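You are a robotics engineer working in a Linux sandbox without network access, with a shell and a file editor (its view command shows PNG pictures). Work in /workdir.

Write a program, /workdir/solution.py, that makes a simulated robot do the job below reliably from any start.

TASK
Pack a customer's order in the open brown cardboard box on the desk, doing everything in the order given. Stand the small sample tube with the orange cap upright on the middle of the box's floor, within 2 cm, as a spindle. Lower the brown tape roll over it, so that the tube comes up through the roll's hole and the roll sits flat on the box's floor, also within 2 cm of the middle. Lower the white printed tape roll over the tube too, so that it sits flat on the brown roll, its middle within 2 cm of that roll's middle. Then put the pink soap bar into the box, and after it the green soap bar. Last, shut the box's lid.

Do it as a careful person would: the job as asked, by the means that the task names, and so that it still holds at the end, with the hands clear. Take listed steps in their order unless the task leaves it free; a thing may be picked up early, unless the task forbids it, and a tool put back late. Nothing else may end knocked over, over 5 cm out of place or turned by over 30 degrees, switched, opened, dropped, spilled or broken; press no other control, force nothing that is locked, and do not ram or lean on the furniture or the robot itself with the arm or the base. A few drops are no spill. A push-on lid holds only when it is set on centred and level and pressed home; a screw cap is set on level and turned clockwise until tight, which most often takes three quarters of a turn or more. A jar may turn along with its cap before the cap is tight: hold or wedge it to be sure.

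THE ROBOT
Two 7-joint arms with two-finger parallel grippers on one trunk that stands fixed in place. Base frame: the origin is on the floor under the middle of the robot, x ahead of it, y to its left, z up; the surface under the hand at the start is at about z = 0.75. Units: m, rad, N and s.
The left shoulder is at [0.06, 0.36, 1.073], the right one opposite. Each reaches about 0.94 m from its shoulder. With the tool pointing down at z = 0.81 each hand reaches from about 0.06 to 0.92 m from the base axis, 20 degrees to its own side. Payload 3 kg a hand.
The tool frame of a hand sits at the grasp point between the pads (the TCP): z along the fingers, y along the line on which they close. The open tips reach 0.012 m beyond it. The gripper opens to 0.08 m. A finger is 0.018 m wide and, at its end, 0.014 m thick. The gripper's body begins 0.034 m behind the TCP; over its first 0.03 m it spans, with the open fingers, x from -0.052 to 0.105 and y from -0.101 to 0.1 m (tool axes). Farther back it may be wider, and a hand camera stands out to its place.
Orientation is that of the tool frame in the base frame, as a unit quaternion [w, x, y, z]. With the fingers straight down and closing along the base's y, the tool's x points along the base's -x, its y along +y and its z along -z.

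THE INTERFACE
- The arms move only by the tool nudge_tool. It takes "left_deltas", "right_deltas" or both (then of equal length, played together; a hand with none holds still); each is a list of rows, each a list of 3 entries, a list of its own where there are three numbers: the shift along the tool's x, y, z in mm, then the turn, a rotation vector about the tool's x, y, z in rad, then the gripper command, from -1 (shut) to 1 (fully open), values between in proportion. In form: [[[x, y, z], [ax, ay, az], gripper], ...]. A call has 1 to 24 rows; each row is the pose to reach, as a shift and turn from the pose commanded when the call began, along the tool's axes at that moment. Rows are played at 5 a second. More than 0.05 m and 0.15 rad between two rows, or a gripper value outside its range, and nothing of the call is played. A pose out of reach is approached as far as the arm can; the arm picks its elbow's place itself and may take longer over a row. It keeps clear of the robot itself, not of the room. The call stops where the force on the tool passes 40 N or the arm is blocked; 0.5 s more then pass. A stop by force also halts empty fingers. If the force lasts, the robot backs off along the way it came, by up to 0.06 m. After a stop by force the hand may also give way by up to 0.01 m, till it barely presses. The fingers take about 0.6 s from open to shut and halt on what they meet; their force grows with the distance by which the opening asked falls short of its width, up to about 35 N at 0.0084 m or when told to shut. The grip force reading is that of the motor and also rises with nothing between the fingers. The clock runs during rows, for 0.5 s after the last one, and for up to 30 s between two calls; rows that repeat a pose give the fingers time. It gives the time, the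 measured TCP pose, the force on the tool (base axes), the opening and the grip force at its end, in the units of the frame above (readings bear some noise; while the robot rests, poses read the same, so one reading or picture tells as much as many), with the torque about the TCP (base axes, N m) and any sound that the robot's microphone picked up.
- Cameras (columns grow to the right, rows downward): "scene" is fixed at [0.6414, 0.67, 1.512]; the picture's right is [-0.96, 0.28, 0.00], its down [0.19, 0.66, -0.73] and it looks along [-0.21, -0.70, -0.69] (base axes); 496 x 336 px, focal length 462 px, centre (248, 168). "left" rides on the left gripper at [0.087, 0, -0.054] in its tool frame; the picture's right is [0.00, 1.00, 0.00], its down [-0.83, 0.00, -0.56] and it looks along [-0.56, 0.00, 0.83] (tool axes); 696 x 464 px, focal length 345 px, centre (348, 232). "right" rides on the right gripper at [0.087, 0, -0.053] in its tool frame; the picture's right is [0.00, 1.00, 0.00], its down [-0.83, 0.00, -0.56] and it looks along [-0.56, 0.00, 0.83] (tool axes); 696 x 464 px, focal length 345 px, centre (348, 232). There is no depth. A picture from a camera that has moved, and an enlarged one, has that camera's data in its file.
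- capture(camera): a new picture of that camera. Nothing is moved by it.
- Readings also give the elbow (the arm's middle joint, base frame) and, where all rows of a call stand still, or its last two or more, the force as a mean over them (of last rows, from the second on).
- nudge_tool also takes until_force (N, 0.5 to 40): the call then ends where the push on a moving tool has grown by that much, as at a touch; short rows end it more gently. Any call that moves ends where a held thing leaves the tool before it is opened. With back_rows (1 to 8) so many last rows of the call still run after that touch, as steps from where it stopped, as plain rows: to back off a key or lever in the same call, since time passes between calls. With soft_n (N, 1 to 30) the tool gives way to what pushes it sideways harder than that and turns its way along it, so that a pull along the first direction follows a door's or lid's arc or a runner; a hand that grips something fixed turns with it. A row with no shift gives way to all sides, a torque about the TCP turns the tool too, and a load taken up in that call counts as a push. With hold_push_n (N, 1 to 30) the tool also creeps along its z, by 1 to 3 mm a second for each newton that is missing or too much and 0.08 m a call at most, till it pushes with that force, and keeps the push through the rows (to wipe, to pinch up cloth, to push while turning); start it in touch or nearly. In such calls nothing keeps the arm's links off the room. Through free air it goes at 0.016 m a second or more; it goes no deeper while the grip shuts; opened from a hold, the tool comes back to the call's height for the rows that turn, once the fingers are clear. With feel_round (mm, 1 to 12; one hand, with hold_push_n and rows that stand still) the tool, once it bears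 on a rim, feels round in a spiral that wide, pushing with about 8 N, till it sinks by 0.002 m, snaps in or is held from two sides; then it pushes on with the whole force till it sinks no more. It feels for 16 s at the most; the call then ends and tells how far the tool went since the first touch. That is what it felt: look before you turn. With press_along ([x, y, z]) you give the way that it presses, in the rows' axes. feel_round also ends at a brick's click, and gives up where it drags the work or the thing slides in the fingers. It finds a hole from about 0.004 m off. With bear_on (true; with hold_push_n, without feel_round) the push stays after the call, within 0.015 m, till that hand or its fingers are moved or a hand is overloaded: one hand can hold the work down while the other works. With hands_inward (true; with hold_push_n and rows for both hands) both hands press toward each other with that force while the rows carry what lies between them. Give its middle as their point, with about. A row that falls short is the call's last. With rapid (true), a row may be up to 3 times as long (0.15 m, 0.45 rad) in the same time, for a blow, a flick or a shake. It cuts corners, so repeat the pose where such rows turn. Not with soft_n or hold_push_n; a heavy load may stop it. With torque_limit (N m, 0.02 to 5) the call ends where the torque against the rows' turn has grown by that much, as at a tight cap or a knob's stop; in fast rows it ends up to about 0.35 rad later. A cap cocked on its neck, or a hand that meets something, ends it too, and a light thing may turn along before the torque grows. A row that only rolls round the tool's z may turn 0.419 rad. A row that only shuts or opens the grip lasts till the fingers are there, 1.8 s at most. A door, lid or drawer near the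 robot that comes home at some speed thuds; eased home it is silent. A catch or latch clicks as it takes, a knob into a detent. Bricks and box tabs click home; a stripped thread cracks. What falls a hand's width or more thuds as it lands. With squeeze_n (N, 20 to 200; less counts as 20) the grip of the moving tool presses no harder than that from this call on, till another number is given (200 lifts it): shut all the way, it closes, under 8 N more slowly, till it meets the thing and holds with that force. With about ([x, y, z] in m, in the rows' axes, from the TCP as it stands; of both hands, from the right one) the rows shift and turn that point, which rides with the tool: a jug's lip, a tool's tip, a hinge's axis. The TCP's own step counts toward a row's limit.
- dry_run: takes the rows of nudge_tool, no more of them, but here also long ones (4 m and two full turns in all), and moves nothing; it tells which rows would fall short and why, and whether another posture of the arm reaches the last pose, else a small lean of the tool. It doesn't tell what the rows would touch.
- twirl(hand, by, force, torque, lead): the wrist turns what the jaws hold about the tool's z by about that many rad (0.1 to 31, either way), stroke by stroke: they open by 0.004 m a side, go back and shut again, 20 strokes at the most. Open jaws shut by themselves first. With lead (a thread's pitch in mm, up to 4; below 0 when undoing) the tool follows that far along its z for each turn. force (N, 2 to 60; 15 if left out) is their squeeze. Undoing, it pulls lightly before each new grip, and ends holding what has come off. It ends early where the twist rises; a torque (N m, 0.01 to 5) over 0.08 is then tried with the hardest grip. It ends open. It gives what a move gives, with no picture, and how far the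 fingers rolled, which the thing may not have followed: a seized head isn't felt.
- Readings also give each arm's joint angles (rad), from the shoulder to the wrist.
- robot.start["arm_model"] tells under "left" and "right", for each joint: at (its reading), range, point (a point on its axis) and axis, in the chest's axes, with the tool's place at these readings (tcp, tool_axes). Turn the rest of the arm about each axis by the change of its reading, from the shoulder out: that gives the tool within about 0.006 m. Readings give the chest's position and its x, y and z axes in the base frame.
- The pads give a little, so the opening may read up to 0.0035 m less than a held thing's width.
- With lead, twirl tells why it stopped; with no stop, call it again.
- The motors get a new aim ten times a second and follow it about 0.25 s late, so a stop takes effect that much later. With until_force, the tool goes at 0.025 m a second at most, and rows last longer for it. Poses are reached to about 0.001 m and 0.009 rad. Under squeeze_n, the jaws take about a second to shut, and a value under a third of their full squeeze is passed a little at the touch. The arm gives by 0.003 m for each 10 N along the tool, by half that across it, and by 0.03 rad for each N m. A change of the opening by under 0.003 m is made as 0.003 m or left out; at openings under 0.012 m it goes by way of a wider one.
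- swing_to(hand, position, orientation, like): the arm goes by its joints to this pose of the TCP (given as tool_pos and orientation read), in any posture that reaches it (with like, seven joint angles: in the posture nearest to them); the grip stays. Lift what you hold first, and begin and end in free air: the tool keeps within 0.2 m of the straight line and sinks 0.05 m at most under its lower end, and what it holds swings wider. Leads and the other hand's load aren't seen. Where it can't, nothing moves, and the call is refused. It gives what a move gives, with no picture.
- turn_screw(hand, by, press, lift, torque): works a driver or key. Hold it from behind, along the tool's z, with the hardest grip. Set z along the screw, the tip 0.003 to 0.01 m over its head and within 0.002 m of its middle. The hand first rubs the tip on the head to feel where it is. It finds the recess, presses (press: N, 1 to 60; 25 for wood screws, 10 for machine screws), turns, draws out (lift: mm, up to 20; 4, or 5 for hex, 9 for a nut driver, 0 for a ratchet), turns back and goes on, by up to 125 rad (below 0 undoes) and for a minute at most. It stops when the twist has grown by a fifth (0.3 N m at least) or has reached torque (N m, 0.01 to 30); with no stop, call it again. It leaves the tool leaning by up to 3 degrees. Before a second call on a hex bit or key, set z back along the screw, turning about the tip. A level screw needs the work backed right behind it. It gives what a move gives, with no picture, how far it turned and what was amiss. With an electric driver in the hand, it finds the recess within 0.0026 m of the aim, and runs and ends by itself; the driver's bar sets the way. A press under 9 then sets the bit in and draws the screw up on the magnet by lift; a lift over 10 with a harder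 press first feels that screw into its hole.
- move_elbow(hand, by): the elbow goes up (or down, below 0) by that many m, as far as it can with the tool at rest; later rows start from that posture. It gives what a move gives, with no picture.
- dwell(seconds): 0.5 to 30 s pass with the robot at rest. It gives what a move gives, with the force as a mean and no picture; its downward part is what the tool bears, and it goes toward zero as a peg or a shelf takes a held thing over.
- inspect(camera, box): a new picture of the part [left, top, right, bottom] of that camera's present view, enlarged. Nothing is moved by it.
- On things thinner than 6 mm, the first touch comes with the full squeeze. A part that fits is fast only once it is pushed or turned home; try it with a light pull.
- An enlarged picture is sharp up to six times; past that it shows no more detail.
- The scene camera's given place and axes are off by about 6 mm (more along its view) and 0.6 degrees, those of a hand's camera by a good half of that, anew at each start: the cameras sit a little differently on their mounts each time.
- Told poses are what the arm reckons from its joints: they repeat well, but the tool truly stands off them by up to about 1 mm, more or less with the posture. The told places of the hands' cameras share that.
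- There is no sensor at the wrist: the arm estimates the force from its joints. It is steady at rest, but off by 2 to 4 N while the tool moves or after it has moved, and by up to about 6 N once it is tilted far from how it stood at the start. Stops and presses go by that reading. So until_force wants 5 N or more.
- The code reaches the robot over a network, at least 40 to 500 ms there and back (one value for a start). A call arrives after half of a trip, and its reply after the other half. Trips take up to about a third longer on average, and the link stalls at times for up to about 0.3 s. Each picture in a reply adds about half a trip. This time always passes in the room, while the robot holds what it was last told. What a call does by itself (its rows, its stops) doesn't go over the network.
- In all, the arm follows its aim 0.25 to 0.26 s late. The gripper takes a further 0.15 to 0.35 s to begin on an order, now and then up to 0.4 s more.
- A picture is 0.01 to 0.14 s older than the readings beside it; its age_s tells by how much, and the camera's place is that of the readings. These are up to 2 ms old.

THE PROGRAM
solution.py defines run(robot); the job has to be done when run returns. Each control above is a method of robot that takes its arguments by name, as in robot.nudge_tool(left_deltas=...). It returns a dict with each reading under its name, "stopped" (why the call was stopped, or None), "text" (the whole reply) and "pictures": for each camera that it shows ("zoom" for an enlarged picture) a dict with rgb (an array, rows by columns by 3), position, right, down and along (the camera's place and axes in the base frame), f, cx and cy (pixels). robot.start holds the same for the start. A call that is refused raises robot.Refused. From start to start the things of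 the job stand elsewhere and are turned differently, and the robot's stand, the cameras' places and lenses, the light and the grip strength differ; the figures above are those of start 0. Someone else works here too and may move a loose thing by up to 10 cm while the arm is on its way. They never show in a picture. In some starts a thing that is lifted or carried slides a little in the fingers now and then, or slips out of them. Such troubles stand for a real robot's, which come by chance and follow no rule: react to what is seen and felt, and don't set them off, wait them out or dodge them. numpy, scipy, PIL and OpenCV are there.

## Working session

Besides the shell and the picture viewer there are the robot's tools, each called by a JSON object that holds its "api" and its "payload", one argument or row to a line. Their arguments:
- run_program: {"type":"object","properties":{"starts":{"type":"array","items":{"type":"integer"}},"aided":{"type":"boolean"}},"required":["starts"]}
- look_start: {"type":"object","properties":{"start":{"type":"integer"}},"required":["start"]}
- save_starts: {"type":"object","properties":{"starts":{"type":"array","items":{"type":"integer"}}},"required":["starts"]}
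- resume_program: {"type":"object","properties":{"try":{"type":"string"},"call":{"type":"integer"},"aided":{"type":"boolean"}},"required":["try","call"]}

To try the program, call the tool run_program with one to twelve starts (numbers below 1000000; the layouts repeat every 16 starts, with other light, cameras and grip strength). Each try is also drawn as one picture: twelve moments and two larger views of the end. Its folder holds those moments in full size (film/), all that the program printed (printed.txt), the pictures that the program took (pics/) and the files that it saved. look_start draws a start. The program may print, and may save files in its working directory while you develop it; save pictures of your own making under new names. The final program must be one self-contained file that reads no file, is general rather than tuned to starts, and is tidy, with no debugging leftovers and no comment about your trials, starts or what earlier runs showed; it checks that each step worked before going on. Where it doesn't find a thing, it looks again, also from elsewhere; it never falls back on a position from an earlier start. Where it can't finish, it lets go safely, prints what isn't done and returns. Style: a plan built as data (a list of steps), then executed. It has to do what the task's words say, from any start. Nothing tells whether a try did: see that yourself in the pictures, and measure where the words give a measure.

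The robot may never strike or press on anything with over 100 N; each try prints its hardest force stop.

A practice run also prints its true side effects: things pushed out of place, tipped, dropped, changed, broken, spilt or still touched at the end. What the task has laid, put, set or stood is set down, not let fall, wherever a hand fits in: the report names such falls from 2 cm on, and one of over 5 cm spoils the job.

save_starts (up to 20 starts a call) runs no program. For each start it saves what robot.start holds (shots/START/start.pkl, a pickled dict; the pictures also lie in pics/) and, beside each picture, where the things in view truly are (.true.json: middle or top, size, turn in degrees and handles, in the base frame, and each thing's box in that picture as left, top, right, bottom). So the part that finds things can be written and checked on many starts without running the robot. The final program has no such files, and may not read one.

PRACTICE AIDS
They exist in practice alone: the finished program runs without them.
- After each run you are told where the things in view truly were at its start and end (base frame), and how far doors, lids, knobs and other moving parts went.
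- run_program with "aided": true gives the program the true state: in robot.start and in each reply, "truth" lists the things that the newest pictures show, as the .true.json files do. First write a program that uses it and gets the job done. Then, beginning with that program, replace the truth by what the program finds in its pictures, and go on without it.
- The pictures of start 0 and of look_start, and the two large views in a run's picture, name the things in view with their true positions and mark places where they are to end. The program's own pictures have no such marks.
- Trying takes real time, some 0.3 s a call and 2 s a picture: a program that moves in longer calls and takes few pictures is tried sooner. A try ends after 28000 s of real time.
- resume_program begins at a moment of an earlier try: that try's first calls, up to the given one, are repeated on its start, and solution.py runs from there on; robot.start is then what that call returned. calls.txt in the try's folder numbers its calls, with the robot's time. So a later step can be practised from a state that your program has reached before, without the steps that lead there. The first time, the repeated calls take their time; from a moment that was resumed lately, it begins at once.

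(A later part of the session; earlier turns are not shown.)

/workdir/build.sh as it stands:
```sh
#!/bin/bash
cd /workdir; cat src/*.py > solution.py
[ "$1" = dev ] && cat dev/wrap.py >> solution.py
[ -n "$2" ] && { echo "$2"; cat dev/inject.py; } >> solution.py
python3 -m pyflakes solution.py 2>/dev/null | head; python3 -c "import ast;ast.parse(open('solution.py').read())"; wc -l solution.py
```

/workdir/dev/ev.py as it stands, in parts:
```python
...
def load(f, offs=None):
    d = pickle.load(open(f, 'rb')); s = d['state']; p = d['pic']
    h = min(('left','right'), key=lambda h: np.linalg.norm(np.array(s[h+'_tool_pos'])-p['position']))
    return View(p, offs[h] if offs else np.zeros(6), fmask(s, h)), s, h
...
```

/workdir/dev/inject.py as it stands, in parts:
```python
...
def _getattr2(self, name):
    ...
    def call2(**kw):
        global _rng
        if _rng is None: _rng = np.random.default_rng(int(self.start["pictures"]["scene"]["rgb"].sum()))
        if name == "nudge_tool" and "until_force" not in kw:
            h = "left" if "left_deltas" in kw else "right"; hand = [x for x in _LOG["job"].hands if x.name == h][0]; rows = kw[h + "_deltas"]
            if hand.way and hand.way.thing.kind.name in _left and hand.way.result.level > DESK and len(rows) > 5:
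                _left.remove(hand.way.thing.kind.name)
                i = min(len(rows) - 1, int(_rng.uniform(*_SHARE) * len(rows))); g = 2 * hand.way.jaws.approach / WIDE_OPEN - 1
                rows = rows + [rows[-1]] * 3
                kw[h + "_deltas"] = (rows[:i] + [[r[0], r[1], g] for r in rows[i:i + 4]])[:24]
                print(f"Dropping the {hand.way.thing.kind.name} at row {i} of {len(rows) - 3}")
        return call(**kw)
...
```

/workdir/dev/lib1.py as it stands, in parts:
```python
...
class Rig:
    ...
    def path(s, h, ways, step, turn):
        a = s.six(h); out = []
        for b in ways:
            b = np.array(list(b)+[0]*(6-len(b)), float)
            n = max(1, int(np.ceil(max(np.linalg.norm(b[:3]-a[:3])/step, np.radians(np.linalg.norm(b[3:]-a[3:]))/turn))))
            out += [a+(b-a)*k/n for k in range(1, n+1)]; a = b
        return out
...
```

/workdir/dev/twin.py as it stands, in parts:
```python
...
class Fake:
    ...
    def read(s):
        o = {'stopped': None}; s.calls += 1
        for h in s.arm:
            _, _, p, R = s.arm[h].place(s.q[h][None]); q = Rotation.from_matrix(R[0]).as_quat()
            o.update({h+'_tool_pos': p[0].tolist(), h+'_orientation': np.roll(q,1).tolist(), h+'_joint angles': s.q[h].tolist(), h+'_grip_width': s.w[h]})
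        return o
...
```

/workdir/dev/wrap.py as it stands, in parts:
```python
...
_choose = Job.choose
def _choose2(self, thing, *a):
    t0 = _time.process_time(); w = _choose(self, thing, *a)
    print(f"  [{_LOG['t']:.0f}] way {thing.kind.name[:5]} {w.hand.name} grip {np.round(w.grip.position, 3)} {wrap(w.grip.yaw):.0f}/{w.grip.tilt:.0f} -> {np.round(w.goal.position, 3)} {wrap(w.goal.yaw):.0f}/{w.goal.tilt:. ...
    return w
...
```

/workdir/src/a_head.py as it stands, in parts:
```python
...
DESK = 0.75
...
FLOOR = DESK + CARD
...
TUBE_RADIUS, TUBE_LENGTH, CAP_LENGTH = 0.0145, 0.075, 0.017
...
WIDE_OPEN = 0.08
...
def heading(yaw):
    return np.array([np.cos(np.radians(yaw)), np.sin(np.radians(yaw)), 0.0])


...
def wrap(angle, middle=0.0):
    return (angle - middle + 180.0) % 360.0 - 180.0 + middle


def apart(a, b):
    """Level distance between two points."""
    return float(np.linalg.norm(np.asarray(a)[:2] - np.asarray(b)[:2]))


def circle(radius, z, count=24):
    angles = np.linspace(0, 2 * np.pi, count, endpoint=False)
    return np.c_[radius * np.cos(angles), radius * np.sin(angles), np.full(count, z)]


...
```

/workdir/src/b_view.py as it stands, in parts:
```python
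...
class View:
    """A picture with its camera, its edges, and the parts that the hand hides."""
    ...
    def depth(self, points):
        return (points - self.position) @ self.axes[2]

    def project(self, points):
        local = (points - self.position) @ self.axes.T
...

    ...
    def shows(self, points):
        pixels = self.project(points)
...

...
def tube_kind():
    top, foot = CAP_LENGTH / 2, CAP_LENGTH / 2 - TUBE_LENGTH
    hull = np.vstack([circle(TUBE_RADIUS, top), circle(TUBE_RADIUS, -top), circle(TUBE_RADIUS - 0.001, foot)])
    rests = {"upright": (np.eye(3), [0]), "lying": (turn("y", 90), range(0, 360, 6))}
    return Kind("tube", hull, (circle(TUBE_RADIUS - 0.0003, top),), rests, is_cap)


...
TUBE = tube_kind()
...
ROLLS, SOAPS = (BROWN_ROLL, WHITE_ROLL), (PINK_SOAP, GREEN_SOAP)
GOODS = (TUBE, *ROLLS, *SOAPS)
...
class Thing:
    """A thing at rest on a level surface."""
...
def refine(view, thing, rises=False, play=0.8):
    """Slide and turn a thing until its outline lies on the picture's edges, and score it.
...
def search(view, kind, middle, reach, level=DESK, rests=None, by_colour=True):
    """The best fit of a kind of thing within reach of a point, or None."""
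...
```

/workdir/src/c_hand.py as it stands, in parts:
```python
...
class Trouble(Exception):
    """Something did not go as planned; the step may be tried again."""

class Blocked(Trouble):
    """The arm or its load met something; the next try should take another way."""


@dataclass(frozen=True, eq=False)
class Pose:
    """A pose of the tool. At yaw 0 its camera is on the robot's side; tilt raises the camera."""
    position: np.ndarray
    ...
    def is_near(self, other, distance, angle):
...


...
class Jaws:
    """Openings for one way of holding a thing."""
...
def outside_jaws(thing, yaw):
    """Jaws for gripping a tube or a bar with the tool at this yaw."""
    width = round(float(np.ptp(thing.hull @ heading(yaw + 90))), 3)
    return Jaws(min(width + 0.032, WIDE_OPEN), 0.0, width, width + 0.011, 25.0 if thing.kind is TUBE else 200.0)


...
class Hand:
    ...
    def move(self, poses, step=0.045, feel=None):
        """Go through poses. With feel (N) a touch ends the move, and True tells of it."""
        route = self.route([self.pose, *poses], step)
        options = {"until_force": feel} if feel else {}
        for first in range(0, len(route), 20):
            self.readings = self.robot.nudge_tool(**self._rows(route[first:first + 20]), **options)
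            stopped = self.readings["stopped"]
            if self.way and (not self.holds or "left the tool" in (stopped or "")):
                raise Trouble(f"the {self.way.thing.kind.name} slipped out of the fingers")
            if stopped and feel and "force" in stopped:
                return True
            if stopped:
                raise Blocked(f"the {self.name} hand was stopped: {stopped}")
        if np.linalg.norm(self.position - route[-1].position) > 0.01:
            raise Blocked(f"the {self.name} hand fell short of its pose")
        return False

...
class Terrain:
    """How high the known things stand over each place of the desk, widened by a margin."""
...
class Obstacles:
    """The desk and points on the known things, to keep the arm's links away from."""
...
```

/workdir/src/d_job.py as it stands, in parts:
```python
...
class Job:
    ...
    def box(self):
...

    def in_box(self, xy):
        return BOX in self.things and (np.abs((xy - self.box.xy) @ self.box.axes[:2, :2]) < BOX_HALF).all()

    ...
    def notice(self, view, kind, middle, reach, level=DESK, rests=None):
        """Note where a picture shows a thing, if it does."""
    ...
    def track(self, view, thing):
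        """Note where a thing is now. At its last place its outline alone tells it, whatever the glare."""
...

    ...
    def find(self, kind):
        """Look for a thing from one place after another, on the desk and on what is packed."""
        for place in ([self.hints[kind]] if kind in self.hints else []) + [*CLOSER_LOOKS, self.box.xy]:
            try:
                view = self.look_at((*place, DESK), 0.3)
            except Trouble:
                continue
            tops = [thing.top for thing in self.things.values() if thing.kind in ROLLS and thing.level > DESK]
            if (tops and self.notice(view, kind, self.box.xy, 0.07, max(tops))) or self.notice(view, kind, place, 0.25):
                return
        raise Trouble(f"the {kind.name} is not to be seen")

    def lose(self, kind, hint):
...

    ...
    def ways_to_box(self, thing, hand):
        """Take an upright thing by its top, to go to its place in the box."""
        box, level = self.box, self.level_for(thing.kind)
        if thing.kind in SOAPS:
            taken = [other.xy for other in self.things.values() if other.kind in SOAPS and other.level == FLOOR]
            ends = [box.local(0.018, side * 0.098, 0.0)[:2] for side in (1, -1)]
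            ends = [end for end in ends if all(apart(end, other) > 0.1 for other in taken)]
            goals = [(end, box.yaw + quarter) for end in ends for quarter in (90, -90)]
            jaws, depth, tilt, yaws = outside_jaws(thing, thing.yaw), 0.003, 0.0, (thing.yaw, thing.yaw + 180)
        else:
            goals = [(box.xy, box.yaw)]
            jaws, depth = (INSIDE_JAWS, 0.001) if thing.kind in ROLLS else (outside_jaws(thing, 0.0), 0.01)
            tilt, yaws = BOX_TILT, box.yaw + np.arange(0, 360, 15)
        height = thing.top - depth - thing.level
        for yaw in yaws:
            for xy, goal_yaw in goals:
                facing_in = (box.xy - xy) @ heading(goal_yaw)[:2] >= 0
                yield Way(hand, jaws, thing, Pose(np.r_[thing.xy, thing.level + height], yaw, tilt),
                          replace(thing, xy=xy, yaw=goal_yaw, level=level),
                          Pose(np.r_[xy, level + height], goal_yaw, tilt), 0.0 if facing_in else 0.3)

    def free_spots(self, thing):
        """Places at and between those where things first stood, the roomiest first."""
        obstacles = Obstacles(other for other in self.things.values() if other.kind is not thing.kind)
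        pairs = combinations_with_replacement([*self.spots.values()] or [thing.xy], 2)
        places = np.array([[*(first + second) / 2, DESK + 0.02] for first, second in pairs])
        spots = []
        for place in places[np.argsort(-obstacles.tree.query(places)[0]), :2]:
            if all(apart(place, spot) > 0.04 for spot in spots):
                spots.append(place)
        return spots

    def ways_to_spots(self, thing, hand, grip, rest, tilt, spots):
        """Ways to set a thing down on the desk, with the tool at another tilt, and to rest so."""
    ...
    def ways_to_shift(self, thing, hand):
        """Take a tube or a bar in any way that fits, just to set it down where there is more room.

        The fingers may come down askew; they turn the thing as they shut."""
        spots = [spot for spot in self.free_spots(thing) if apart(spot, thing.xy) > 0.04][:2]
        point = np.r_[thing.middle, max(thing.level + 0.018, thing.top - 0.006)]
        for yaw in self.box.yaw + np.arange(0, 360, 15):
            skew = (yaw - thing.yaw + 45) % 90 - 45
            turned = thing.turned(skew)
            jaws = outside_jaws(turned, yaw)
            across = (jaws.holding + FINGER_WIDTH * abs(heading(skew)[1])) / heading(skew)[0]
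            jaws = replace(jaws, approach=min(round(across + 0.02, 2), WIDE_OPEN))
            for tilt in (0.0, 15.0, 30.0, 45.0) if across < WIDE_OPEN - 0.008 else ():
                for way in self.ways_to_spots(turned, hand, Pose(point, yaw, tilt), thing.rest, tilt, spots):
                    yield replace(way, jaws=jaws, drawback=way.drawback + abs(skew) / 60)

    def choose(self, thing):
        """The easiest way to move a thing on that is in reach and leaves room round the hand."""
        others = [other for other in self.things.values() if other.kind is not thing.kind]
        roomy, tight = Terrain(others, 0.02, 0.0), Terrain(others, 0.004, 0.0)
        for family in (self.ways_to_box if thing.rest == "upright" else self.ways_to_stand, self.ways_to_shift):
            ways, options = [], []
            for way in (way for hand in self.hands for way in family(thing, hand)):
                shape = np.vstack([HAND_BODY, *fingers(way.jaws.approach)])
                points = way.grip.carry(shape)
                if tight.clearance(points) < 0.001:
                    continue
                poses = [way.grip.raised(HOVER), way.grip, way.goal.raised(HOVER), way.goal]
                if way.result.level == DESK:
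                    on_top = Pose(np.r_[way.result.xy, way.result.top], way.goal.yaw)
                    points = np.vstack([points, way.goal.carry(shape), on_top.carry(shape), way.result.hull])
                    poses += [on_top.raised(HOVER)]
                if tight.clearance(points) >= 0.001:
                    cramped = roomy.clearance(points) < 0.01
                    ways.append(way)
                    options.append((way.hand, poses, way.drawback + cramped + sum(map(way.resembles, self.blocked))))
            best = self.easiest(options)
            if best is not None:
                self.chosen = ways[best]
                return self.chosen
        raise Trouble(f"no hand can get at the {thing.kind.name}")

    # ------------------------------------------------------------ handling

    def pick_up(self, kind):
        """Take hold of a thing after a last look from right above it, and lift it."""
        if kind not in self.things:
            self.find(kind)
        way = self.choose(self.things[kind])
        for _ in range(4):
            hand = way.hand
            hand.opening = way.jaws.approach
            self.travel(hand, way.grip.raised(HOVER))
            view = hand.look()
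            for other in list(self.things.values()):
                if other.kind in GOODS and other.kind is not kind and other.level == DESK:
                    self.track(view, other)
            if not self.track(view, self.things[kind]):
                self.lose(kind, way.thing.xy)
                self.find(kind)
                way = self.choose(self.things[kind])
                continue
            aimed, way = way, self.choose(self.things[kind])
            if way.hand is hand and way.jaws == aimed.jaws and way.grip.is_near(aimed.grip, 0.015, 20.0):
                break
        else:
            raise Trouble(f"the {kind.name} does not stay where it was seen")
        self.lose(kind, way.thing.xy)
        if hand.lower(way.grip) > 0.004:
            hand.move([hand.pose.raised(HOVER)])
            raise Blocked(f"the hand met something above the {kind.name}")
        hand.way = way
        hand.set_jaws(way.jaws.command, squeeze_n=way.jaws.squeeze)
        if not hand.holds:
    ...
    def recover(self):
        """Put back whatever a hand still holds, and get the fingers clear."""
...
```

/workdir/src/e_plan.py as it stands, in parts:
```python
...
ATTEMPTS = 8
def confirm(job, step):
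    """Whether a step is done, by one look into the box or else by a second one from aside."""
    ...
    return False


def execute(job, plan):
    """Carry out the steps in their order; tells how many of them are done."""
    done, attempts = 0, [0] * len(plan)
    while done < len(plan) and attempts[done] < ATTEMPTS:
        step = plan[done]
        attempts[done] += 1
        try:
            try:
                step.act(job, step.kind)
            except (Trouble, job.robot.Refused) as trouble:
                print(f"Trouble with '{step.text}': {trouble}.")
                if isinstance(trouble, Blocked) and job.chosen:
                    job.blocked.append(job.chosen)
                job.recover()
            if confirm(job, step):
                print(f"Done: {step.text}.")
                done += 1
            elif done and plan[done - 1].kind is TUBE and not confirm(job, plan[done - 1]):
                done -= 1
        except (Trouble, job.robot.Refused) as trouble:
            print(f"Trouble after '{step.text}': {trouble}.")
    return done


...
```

```bash
cd /workdir && cat dev/ev.py && ls runs | tail -12 && grep -h "tube lyi" runs/017_*/log.txt | head -60
```

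```text
import pickle, glob, sys, time, os
exec(''.join(open(f).read() for f in sorted(glob.glob('/workdir/src/*.py'))))
np.set_printoptions(precision=1, suppress=True, linewidth=200)
def q2R(q): return Rotation.from_quat([q[1], q[2], q[3], q[0]]).as_matrix()
def fmask(s, h):
    p, R, w = np.array(s[h+'_tool_pos']), q2R(s[h+'_orientation']), s[h+'_grip_width']/2
    out = []
    for side in (1, -1):
        out.append(np.array([[x, side*(w+y), z] for x in (-0.0105, 0.0105) for y, z in ((0, 0.012), (0.015, 0.012), (0.026, -0.02), (0.026, -0.034), (0, -0.034))]) @ R.T + p)
    return out
def load(f, offs=None):
    d = pickle.load(open(f, 'rb')); s = d['state']; p = d['pic']
    h = min(('left','right'), key=lambda h: np.linalg.norm(np.array(s[h+'_tool_pos'])-p['position']))
    return View(p, offs[h] if offs else np.zeros(6), fmask(s, h)), s, h
def truth(s, kind):
    T = [t for t in s['truth'] if 'centre' in t]
    n = {'tube':'emulsion sample tube','brown tape roll':'brown tape roll','white tape roll':'printed tape roll','box':'toner box'}.get(kind.name)
    if n: r = [t for t in T if t['name']==n]
    else:
        r = [t for t in T if 'soap' in t['name']]; r = [r[0 if kind is PINK_SOAP else 1]] if len(r)==2 else [t for t in r if (t['centre'][1]>0.03)==(kind is PINK_SOAP)]
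    return r[0] if r else None
def draw(view, things, name):
    im = cv2.resize(view.told['rgb'][..., ::-1], None, fx=2, fy=2)
    for e in view.edges[::2]: im[int(e[1]*2+1)%im.shape[0], int(e[0]*2+1)%im.shape[1]] = (255, 100, 0)
    for t in things:
        if t is None: continue
        P, T = t.outline(view, 72); w, _ = view.match(P, T, 1.3)
        for q, a in zip(view.project(P), w): cv2.circle(im, (int(q[0]*2+1), int(q[1]*2+1)), 2, (0, 255, 0) if a > 0.4 else (0, 0, 255), -1)
    cv2.imwrite(name, im)
def desc(f, s, kind):
    t = truth(s, kind)
    if f is None: return 'None'
    if t is None: return f'{f.rest} s={f.score:.2f} (no truth)'
    dy = (f.yaw-(t['yaw']-(90 if kind is BOX else 0))+90) % 180-90
    return f"{f.rest[:3]} s={f.score:.2f} {(f.xy-t['centre'][:2])*1000}" + (f' {dy:.1f}' if kind in (BOX, PINK_SOAP, GREEN_SOAP) else '')
016_start52
016_start53
016_start54
016_start55
017_start56
017_start57
017_start58
017_start59
017_start60
017_start61
017_start62
017_start63
    v8 tube lyi r=0.250 s=0.45 [ 0.465 -0.08 ] yaw -1 err [27.8  1. ] z [0.743, 0.785] tilt 89
    v9 tube lyi r=0.008 s=0.50 [ 0.466 -0.081] yaw -1 err [28.7 -0.3] z [0.743, 0.785] tilt 89
    v9 tube lyi r=0.110 s=0.50 [ 0.466 -0.081] yaw -1 err [28.7 -0.3] z [0.743, 0.785] tilt 89
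    v10 tube lyi r=0.008 s=0.37 [0.641 0.119] yaw 181 err [-28.3  -0. ] z [0.743, 0.785] tilt 89
    v10 tube lyi r=0.110 s=0.37 [0.641 0.119] yaw 181 err [-28.3  -0. ] z [0.743, 0.785] tilt 89
    v7 tube lyi r=0.250 s=0.60 [0.436 0.069] yaw 95 err [-2.4 29.1] z [0.744, 0.785] tilt 89
    v8 tube lyi r=0.008 s=0.54 [0.434 0.069] yaw 96 err [-3.5 28.7] z [0.744, 0.785] tilt 89
    v8 tube lyi r=0.110 s=0.54 [0.434 0.069] yaw 96 err [-3.5 28.7] z [0.744, 0.785] tilt 89
    v7 tube lyi r=0.250 s=0.45 [ 0.517 -0.031] yaw 354 err [26.8 -4.6] z [0.746, 0.783] tilt 89
    v8 tube lyi r=0.008 s=0.53 [ 0.522 -0.03 ] yaw -7 err [31.8 -4.2] z [0.746, 0.783] tilt 89
    v8 tube lyi r=0.110 s=0.53 [ 0.522 -0.03 ] yaw -7 err [31.8 -4.2] z [0.746, 0.783] tilt 89
    v9 tube lyi r=0.008 s=0.56 [ 0.518 -0.03 ] yaw 353 err [28.5 -3.8] z [0.746, 0.783] tilt 89
    v9 tube lyi r=0.110 s=0.56 [ 0.518 -0.03 ] yaw 353 err [28.5 -3.8] z [0.746, 0.783] tilt 89
    v10 tube lyi r=0.008 s=0.54 [ 0.519 -0.03 ] yaw 353 err [28.7 -3.9] z [0.746, 0.783] tilt 89
    v10 tube lyi r=0.110 s=0.54 [ 0.519 -0.03 ] yaw 353 err [28.7 -3.9] z [0.746, 0.783] tilt 89
    v11 tube lyi r=0.008 s=0.52 [0.612 0.144] yaw 119 err [-17.3  32.5] z [0.745, 0.782] tilt 89
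    v11 tube lyi r=0.110 s=0.52 [0.612 0.144] yaw 119 err [-17.3  32.5] z [0.745, 0.782] tilt 89
    v12 tube lyi r=0.008 s=0.44 [0.616 0.076] yaw 90 err [-0.1 40.7] z [0.746, 0.782] tilt 89
    v12 tube lyi r=0.110 s=0.44 [0.616 0.076] yaw 90 err [-0.1 40.7] z [0.746, 0.782] tilt 89
    v7 tube lyi r=0.250 s=0.46 [ 0.438 -0.082] yaw 254 err [ -9.4 -28.6] z [0.746, 0.782] tilt 89
```

```bash
cd /workdir && cat > dev/tubefit.py <<'EOF'
import sys; sys.path.insert(0,'/workdir/dev')
import ev; from ev import *
V=[]
for f in sorted(glob.glob('/workdir/runs/017_*/v*.pkl')):
    d=pickle.load(open(f,'rb'))
    T=[t for t in d['truth'] or [] if t.get('name')=='emulsion sample tube' and 'centre' in t and t['tilt']>80 and t['foot_top_z'][0]<0.755]
    if T and d['pose'][4]>0.035:
        v=View(d['pic'],d['offset'],d['hidden'])
        if v.shows(np.array(T[0]['centre'])): V.append((f,v,T[0]))
print(len(V), V[0][2])
tiles=[]
for f,v,t in V[:18]:
    p=v.project(np.array(t['centre'])); r=int(0.055*v.focal/v.depth(np.array(t['centre'])))
    im=cv2.getRectSubPix(np.ascontiguousarray(v.told['rgb'][...,::-1]),(2*r,2*r),tuple(map(float,p)))
    tiles.append(cv2.resize(im,(300,300),interpolation=cv2.INTER_CUBIC))
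while len(tiles)%6: tiles.append(tiles[0]*0)
cv2.imwrite('/tmp/z.png',np.vstack([np.hstack(tiles[i:i+6]) for i in range(0,len(tiles),6)]))
EOF
python3 dev/tubefit.py
```

```text
34 {'name': 'emulsion sample tube', 'centre': [0.437, -0.081, 0.764], 'size': [0.029, 0.029, 0.075], 'yaw': 89.0, 'tilt': 89, 'foot_top_z': [0.743, 0.785]}
```

View /tmp/z.png

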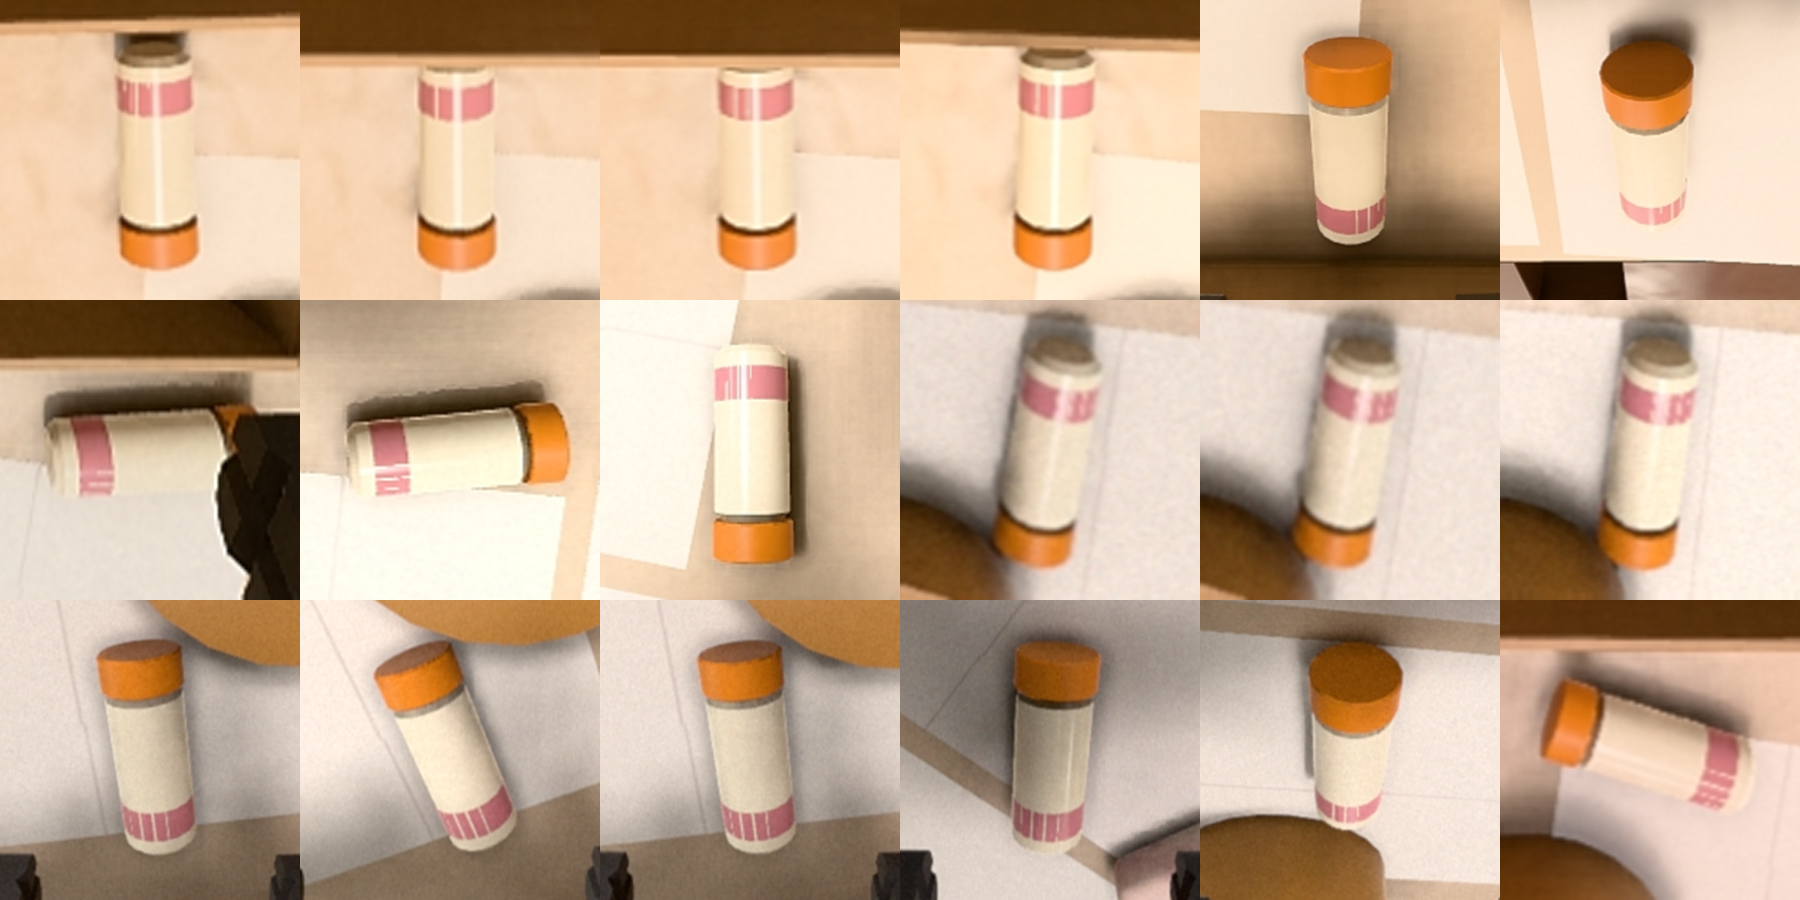

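```bash
cd /workdir && cat >> dev/tubefit.py <<'EOF'
def kind(rb, ch, rf, cap):
    top, foot = cap/2, cap/2-TUBE_LENGTH
    hull=np.vstack([circle(TUBE_RADIUS,top),circle(TUBE_RADIUS,-top),circle(rb,foot+ch),circle(rf,foot)])
    return replace(TUBE,hull=hull,loops=(circle(TUBE_RADIUS-0.0003,top),))
G=[]
for f,v,t in V:
    g=search(v,TUBE,t['centre'],0.05,DESK,['lying'])
    if g and apart(g.middle,t['centre'])<0.02: G.append((v,t,g))
print(len(G))
for p in [(0.0135,0.0001,0.0135,0.017),(0.0135,0.004,0.010,0.017),(0.0135,0.003,0.011,0.013),(0.0135,0.004,0.010,0.013),(0.013,0.004,0.010,0.013),(0.014,0.004,0.010,0.013),(0.0135,0.005,0.009,0.013),(0.0135,0.004,0.009,0.013),(0.0135,0.003,0.009,0.013),(0.0135,0.003,0.010,0.013)]:
    K=kind(*p); S=[];E=[]
    for v,t,g in G:
        th=Thing(K,'lying',np.array(t['centre'][:2])+heading(g.yaw)[:2]*(TUBE_LENGTH/2-p[3]/2),g.yaw)
        r=refine(v,th); S.append(r.score); E.append((r.xy-th.xy)@heading(g.yaw)[:2])
    print(p,'score %.3f p10 %.3f'%(np.mean(S),np.percentile(S,10)),'along %.1f +- %.1f'%(np.mean(E)*1000,np.std(E)*1000))
EOF
python3 dev/tubefit.py; grep -n "CAP_LENGTH" src/*.py
```

```text
34 {'name': 'emulsion sample tube', 'centre': [0.437, -0.081, 0.764], 'size': [0.029, 0.029, 0.075], 'yaw': 89.0, 'tilt': 89, 'foot_top_z': [0.743, 0.785]}
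34
(0.0135, 0.0001, 0.0135, 0.017) score 0.442 p10 0.371 along -0.5 +- 0.7
(0.0135, 0.004, 0.01, 0.017) score 0.496 p10 0.413 along -0.6 +- 0.7
(0.0135, 0.003, 0.011, 0.013) score 0.491 p10 0.419 along -0.5 +- 0.7
(0.0135, 0.004, 0.01, 0.013) score 0.502 p10 0.424 along -0.6 +- 0.7
(0.013, 0.004, 0.01, 0.013) score 0.508 p10 0.433 along -0.6 +- 0.6
(0.014, 0.004, 0.01, 0.013) score 0.474 p10 0.364 along -0.6 +- 0.7
(0.0135, 0.005, 0.009, 0.013) score 0.500 p10 0.424 along -0.7 +- 0.7
(0.0135, 0.004, 0.009, 0.013) score 0.501 p10 0.423 along -0.6 +- 0.7
(0.0135, 0.003, 0.009, 0.013) score 0.498 p10 0.419 along -0.6 +- 0.7
(0.0135, 0.003, 0.01, 0.013) score 0.497 p10 0.416 along -0.5 +- 0.7
src/a_head.py:27:TUBE_RADIUS, TUBE_LENGTH, CAP_LENGTH = 0.0145, 0.075, 0.017
src/b_view.py:151:    top, foot = CAP_LENGTH / 2, CAP_LENGTH / 2 - TUBE_LENGTH
```

```bash
cd /workdir && cp -r src dev/src_017 && python3 - <<'EOF'
import re
def sub(f, a, b, n=1):
    s=open(f).read(); assert s.count(a)==n, (f, a, s.count(a)); open(f,'w').write(s.replace(a,b))
sub('src/a_head.py','0.0145, 0.075, 0.017','0.0145, 0.075, 0.013')
sub('src/b_view.py','''    hull = np.vstack([circle(TUBE_RADIUS, top), circle(TUBE_RADIUS, -top), circle(TUBE_RADIUS - 0.001, foot)])
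''','''    hull = np.vstack([circle(TUBE_RADIUS, top), circle(TUBE_RADIUS, -top),
                      circle(TUBE_RADIUS - 0.0013, foot + 0.004), circle(TUBE_RADIUS - 0.0045, foot)])
''')
sub('src/c_hand.py','''class Blocked(Trouble):
    """The arm or its load met something; the next try should take another way."""
''','''class Blocked(Trouble):
    """The arm or its load met something; the next try should take another way."""


class Slipped(Trouble):
    """The load fell; wherever it landed, it should be taken up and set down properly."""
''')
sub('src/c_hand.py','raise Trouble(f"the {self.way.thing.kind.name} slipped','raise Slipped(f"the {self.way.thing.kind.name} slipped')
sub('src/c_hand.py','''    return Jaws(min(width + 0.032, WIDE_OPEN), 0.0, width, width + 0.011, 25.0 if thing.kind is TUBE else 200.0)
''','''    return Jaws(approach=min(width + 0.032, WIDE_OPEN), command=0.0, holding=width,
                release=min(width + 0.011, WIDE_OPEN), squeeze=25.0 if thing.kind is TUBE else 200.0)
''')
sub('src/d_job.py','''            taken = [other.xy for other in self.things.values() if other.kind in SOAPS and other.level == FLOOR]
''','''            taken = [other.xy for other in self.others(thing) if other.kind in SOAPS and other.level == FLOOR]
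''')
sub('src/d_job.py','''    def in_box(self, xy):''','''    def others(self, thing):
        return [other for other in self.things.values() if other.kind is not thing.kind]

    def in_box(self, xy):''')
sub('src/d_job.py','Obstacles(other for other in self.things.values() if other.kind is not thing.kind)','Obstacles(self.others(thing))')
sub('src/d_job.py','''        for yaw in self.box.yaw + np.arange(0, 360, 15):
            skew''','''        for yaw in np.r_[self.box.yaw + np.arange(0, 360, 15), thing.yaw + np.arange(0, 360, 90)]:
            skew''')
sub('src/d_job.py','''            for tilt in (0.0, 15.0, 30.0, 45.0) if across < WIDE_OPEN - 0.008 else ():
                for way in self.ways_to_spots(turned, hand, Pose(point, yaw, tilt), thing.rest, tilt, spots):
                    yield replace(way, jaws=jaws, drawback=way.drawback + abs(skew) / 60)
''','''            drawback = abs(skew) / 60 + (across > WIDE_OPEN - 0.008)
            for tilt in (0.0, 15.0, 30.0, 45.0) if across < WIDE_OPEN - 0.003 else ():
                for way in self.ways_to_spots(turned, hand, Pose(point, yaw, tilt), thing.rest, tilt, spots):
                    yield replace(way, jaws=jaws, drawback=way.drawback + drawback)
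''')
sub('src/d_job.py','''    def choose(self, thing):
        """The easiest way to move a thing on that is in reach and leaves room round the hand."""
        others = [other for other in self.things.values() if other.kind is not thing.kind]
        roomy, tight = Terrain(others, 0.02, 0.0), Terrain(others, 0.004, 0.0)
''','''    def best_way(self, thing):
        """The easiest way to move a thing on that is in reach and leaves room round the hand, or None."""
        roomy, tight = (Terrain(self.others(thing), margin, 0.0) for margin in (0.02, 0.004))
''')
sub('src/d_job.py','''            if best is not None:
                self.chosen = ways[best]
                return self.chosen
        raise Trouble(f"no hand can get at the {thing.kind.name}")
''','''            if best is not None:
                return ways[best]
        return None

    def choose(self, kind):
        """Settle on a way to move a thing. If it is lost or seems out of reach, it is looked for afresh."""
        self.chosen = self.best_way(self.things[kind]) if kind in self.things else None
        self.chosen = self.chosen or self.best_way(self.find(kind))
        if self.chosen is None:
            raise Trouble(f"no hand can get at the {kind.name}")
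        return self.chosen
''')
sub('src/d_job.py','''        if kind not in self.things:
            self.find(kind)
        way = self.choose(self.things[kind])
        for _ in range(4):
''','''        way = self.choose(kind)
        for _ in range(4):
''')
sub('src/d_job.py','''            for other in list(self.things.values()):
                if other.kind in GOODS and other.kind is not kind and other.level == DESK:
                    self.track(view, other)
            if not self.track(view, self.things[kind]):
                self.lose(kind, way.thing.xy)
                self.find(kind)
                way = self.choose(self.things[kind])
                continue
            aimed, way = way, self.choose(self.things[kind])
            if way.hand is hand and way.jaws == aimed.jaws and way.grip.is_near(aimed.grip, 0.015, 20.0):
                break
''','''            for other in self.others(way.thing):
                if other.kind in GOODS and other.level == DESK:
                    self.track(view, other)
            if not self.track(view, self.things[kind]):
                self.lose(kind, way.thing.xy)
            aimed, way = way, self.choose(kind)
            if way.hand is hand and way.jaws == aimed.jaws and way.grip.is_near(hand.pose, 0.015, 20.0):
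                break
''')
sub('src/d_job.py','''        """Look for a thing from one place after another, on the desk and on what is packed."""
        for place in''','''        """Look for a thing from one place after another, on the desk and on what is packed."""
        if kind in self.things:
            self.lose(kind, self.things[kind].xy)
        for place in''')
sub('src/d_job.py','''            if (tops and self.notice(view, kind, self.box.xy, 0.07, max(tops))) or self.notice(view, kind, place, 0.25):
                return
''','''            thing = self.notice(view, kind, self.box.xy, 0.07, max(tops)) if tops else None
            thing = thing or self.notice(view, kind, place, 0.25)
            if thing:
                return thing
''')
EOF
grep -n "is_near" -A3 src/c_hand.py | head -20
```

```text
34:    def is_near(self, other, distance, angle):
35-        return (apart(self.position, other.position) < distance and abs(wrap(self.yaw - other.yaw)) < angle
36-                and self.tilt == other.tilt)
37-
--
95:        alike = self.goal.is_near(other.goal, 0.04, 40.0) or self.grip.is_near(other.grip, 0.04, 40.0)
96-        return alike and self.hand is other.hand and self.thing.kind is other.thing.kind
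97-
98-
```

```bash
cd /workdir && python3 - <<'EOF'
def sub(f, a, b, n=1):
    s=open(f).read(); assert s.count(a)==n, (f, a, s.count(a)); open(f,'w').write(s.replace(a,b))
sub('src/c_hand.py','and self.tilt == other.tilt)','and abs(self.tilt - other.tilt) < 2.0)')
sub('src/e_plan.py','''def execute(job, plan):
    """Carry out the steps in their order; tells how many of them are done."""
    done, attempts = 0, [0] * len(plan)
    while done < len(plan) and attempts[done] < ATTEMPTS:
        step = plan[done]
        attempts[done] += 1
        try:
            try:
                step.act(job, step.kind)
            except (Trouble, job.robot.Refused) as trouble:
                print(f"Trouble with '{step.text}': {trouble}.")
                if isinstance(trouble, Blocked) and job.chosen:
                    job.blocked.append(job.chosen)
                job.recover()
            if confirm(job, step):
''','''def attempt(job, step):
    """Have one go at a step; tells whether it is done."""
    try:
        step.act(job, step.kind)
    except (Trouble, job.robot.Refused) as trouble:
        print(f"Trouble with '{step.text}': {trouble}.")
        if isinstance(trouble, Blocked) and job.chosen:
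            job.blocked.append(job.chosen)
        job.recover()
        if isinstance(trouble, Slipped):
            return False
    return confirm(job, step)


def execute(job, plan):
    """Carry out the steps in their order; tells how many of them are done."""
    done, attempts = 0, [0] * len(plan)
    while done < len(plan) and attempts[done] < ATTEMPTS:
        step = plan[done]
        attempts[done] += 1
        try:
            if attempt(job, step):
''')
sub('dev/wrap.py','''def _choose2(self, thing, *a):
    t0 = _time.process_time(); w = _choose(self, thing, *a)
''','''def _choose2(self, kind):
    t0 = _time.process_time(); w = _choose(self, kind); thing = w.thing
''')
EOF
cat > dev/tubeup.py <<'EOF'
import sys; sys.path.insert(0,'/workdir/dev')
import ev; from ev import *
top,foot=0.0085,0.0085-0.075
OLD=replace(TUBE,hull=np.vstack([circle(TUBE_RADIUS,top),circle(TUBE_RADIUS,-top),circle(0.0135,foot)]),loops=(circle(TUBE_RADIUS-0.0003,top),))
R=[]
for f in sorted(glob.glob('/workdir/runs/016_*/v*.pkl'))[::3]:
    d=pickle.load(open(f,'rb'))
    T=[t for t in d['truth'] or [] if t.get('name')=='emulsion sample tube' and 'centre' in t and t['tilt']<3 and t['foot_top_z'][0]<0.756]
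    if not T: continue
    v=View(d['pic'],d['offset'],d['hidden']); c=np.array(T[0]['centre'])
    if not v.shows(c+[0,0,0.037]): continue
    r=[refine(v,Thing(K,'upright',c[:2]+0.001,0,T[0]['foot_top_z'][0])) for K in (OLD,TUBE)]
    R.append([x.score for x in r]+[apart(x.xy,c)*1000 for x in r])
R=np.array(R); np.set_printoptions(precision=2); print(len(R)); print(np.percentile(R,[2,10,50,90],axis=0))
EOF
python3 dev/tubeup.py; python3 dev/twin.py 0-6
```

```text
51
[[0.08 0.08 0.25 0.25]
 [0.11 0.11 0.37 0.37]
 [0.85 0.85 0.92 0.93]
 [0.91 0.91 2.45 2.46]]
0 done 6 tL15/15 bL15/15 wL15/15 pL-15/75 pL0/0 gL-15/75 gL0/0 {'room': (0.025, 85), 'j3': (0.687, 59), 'nimble': (0.025, 85), 'spare': (0.165, 65), 'hand': (-0.006, 85)} el 2 sw 0 rows 633 cpu 10
1 done 6 tL15/15 bL15/15 wL15/15 pL-15/75 pL0/0 gL-15/75 gL0/0 {'room': (0.024, 81), 'j3': (0.71, 57), 'nimble': (0.025, 81), 'spare': (0.415, 81), 'hand': (-0.006, 58)} el 1 sw 0 rows 600 cpu 9
2 done 6 tL15/15 bL15/15 wL15/15 pL-15/75 pL0/0 gL-15/75 gL0/0 {'room': (0.024, 81), 'j3': (0.61, 96), 'nimble': (0.025, 81), 'spare': (0.415, 81), 'hand': (-0.006, 59)} el 1 sw 0 rows 619 cpu 10
3 done 6 tL15/15 bL15/15 wL15/15 pL-15/75 pL0/0 gL-15/75 gR0/0 {'room': (0.039, 61), 'j3': (0.738, 60), 'nimble': (0.036, 96), 'spare': (0.072, 66), 'hand': (-0.006, 85)} el 2 sw 0 rows 663 cpu 10
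4 done 6 tL15/15 bL15/15 wL15/15 pL-15/75 pL0/0 gL42/-48 gL0/0 {'room': (0.025, 87), 'j3': (0.769, 61), 'nimble': (0.043, 86), 'spare': (0.111, 67), 'hand': (-0.006, 87)} el 2 sw 0 rows 681 cpu 10
5 done 6 tL15/15 bL15/15 wL15/15 pL-15/75 pL0/0 gL-15/75 gL0/0 {'room': (0.025, 88), 'j3': (0.633, 67), 'nimble': (0.042, 88), 'spare': (0.131, 66), 'hand': (-0.006, 61)} el 4 sw 0 rows 662 cpu 10
```

```bash
cd /workdir && sed -i 's/hand.way.thing.kind.name in _left and hand.way.result.level > DESK and len(rows) > 5:/hand.way.thing.kind.name in _left and len(rows) > 5 and (hand.way.result.level > DESK or _rng.random() < 0.4):/' dev/inject.py && ./build.sh dev '_DROP, _SHARE, _STEPS = ["pink soap bar", "green soap bar"], (0.1, 1.0), 6'
```

```text
1388 solution.py
```

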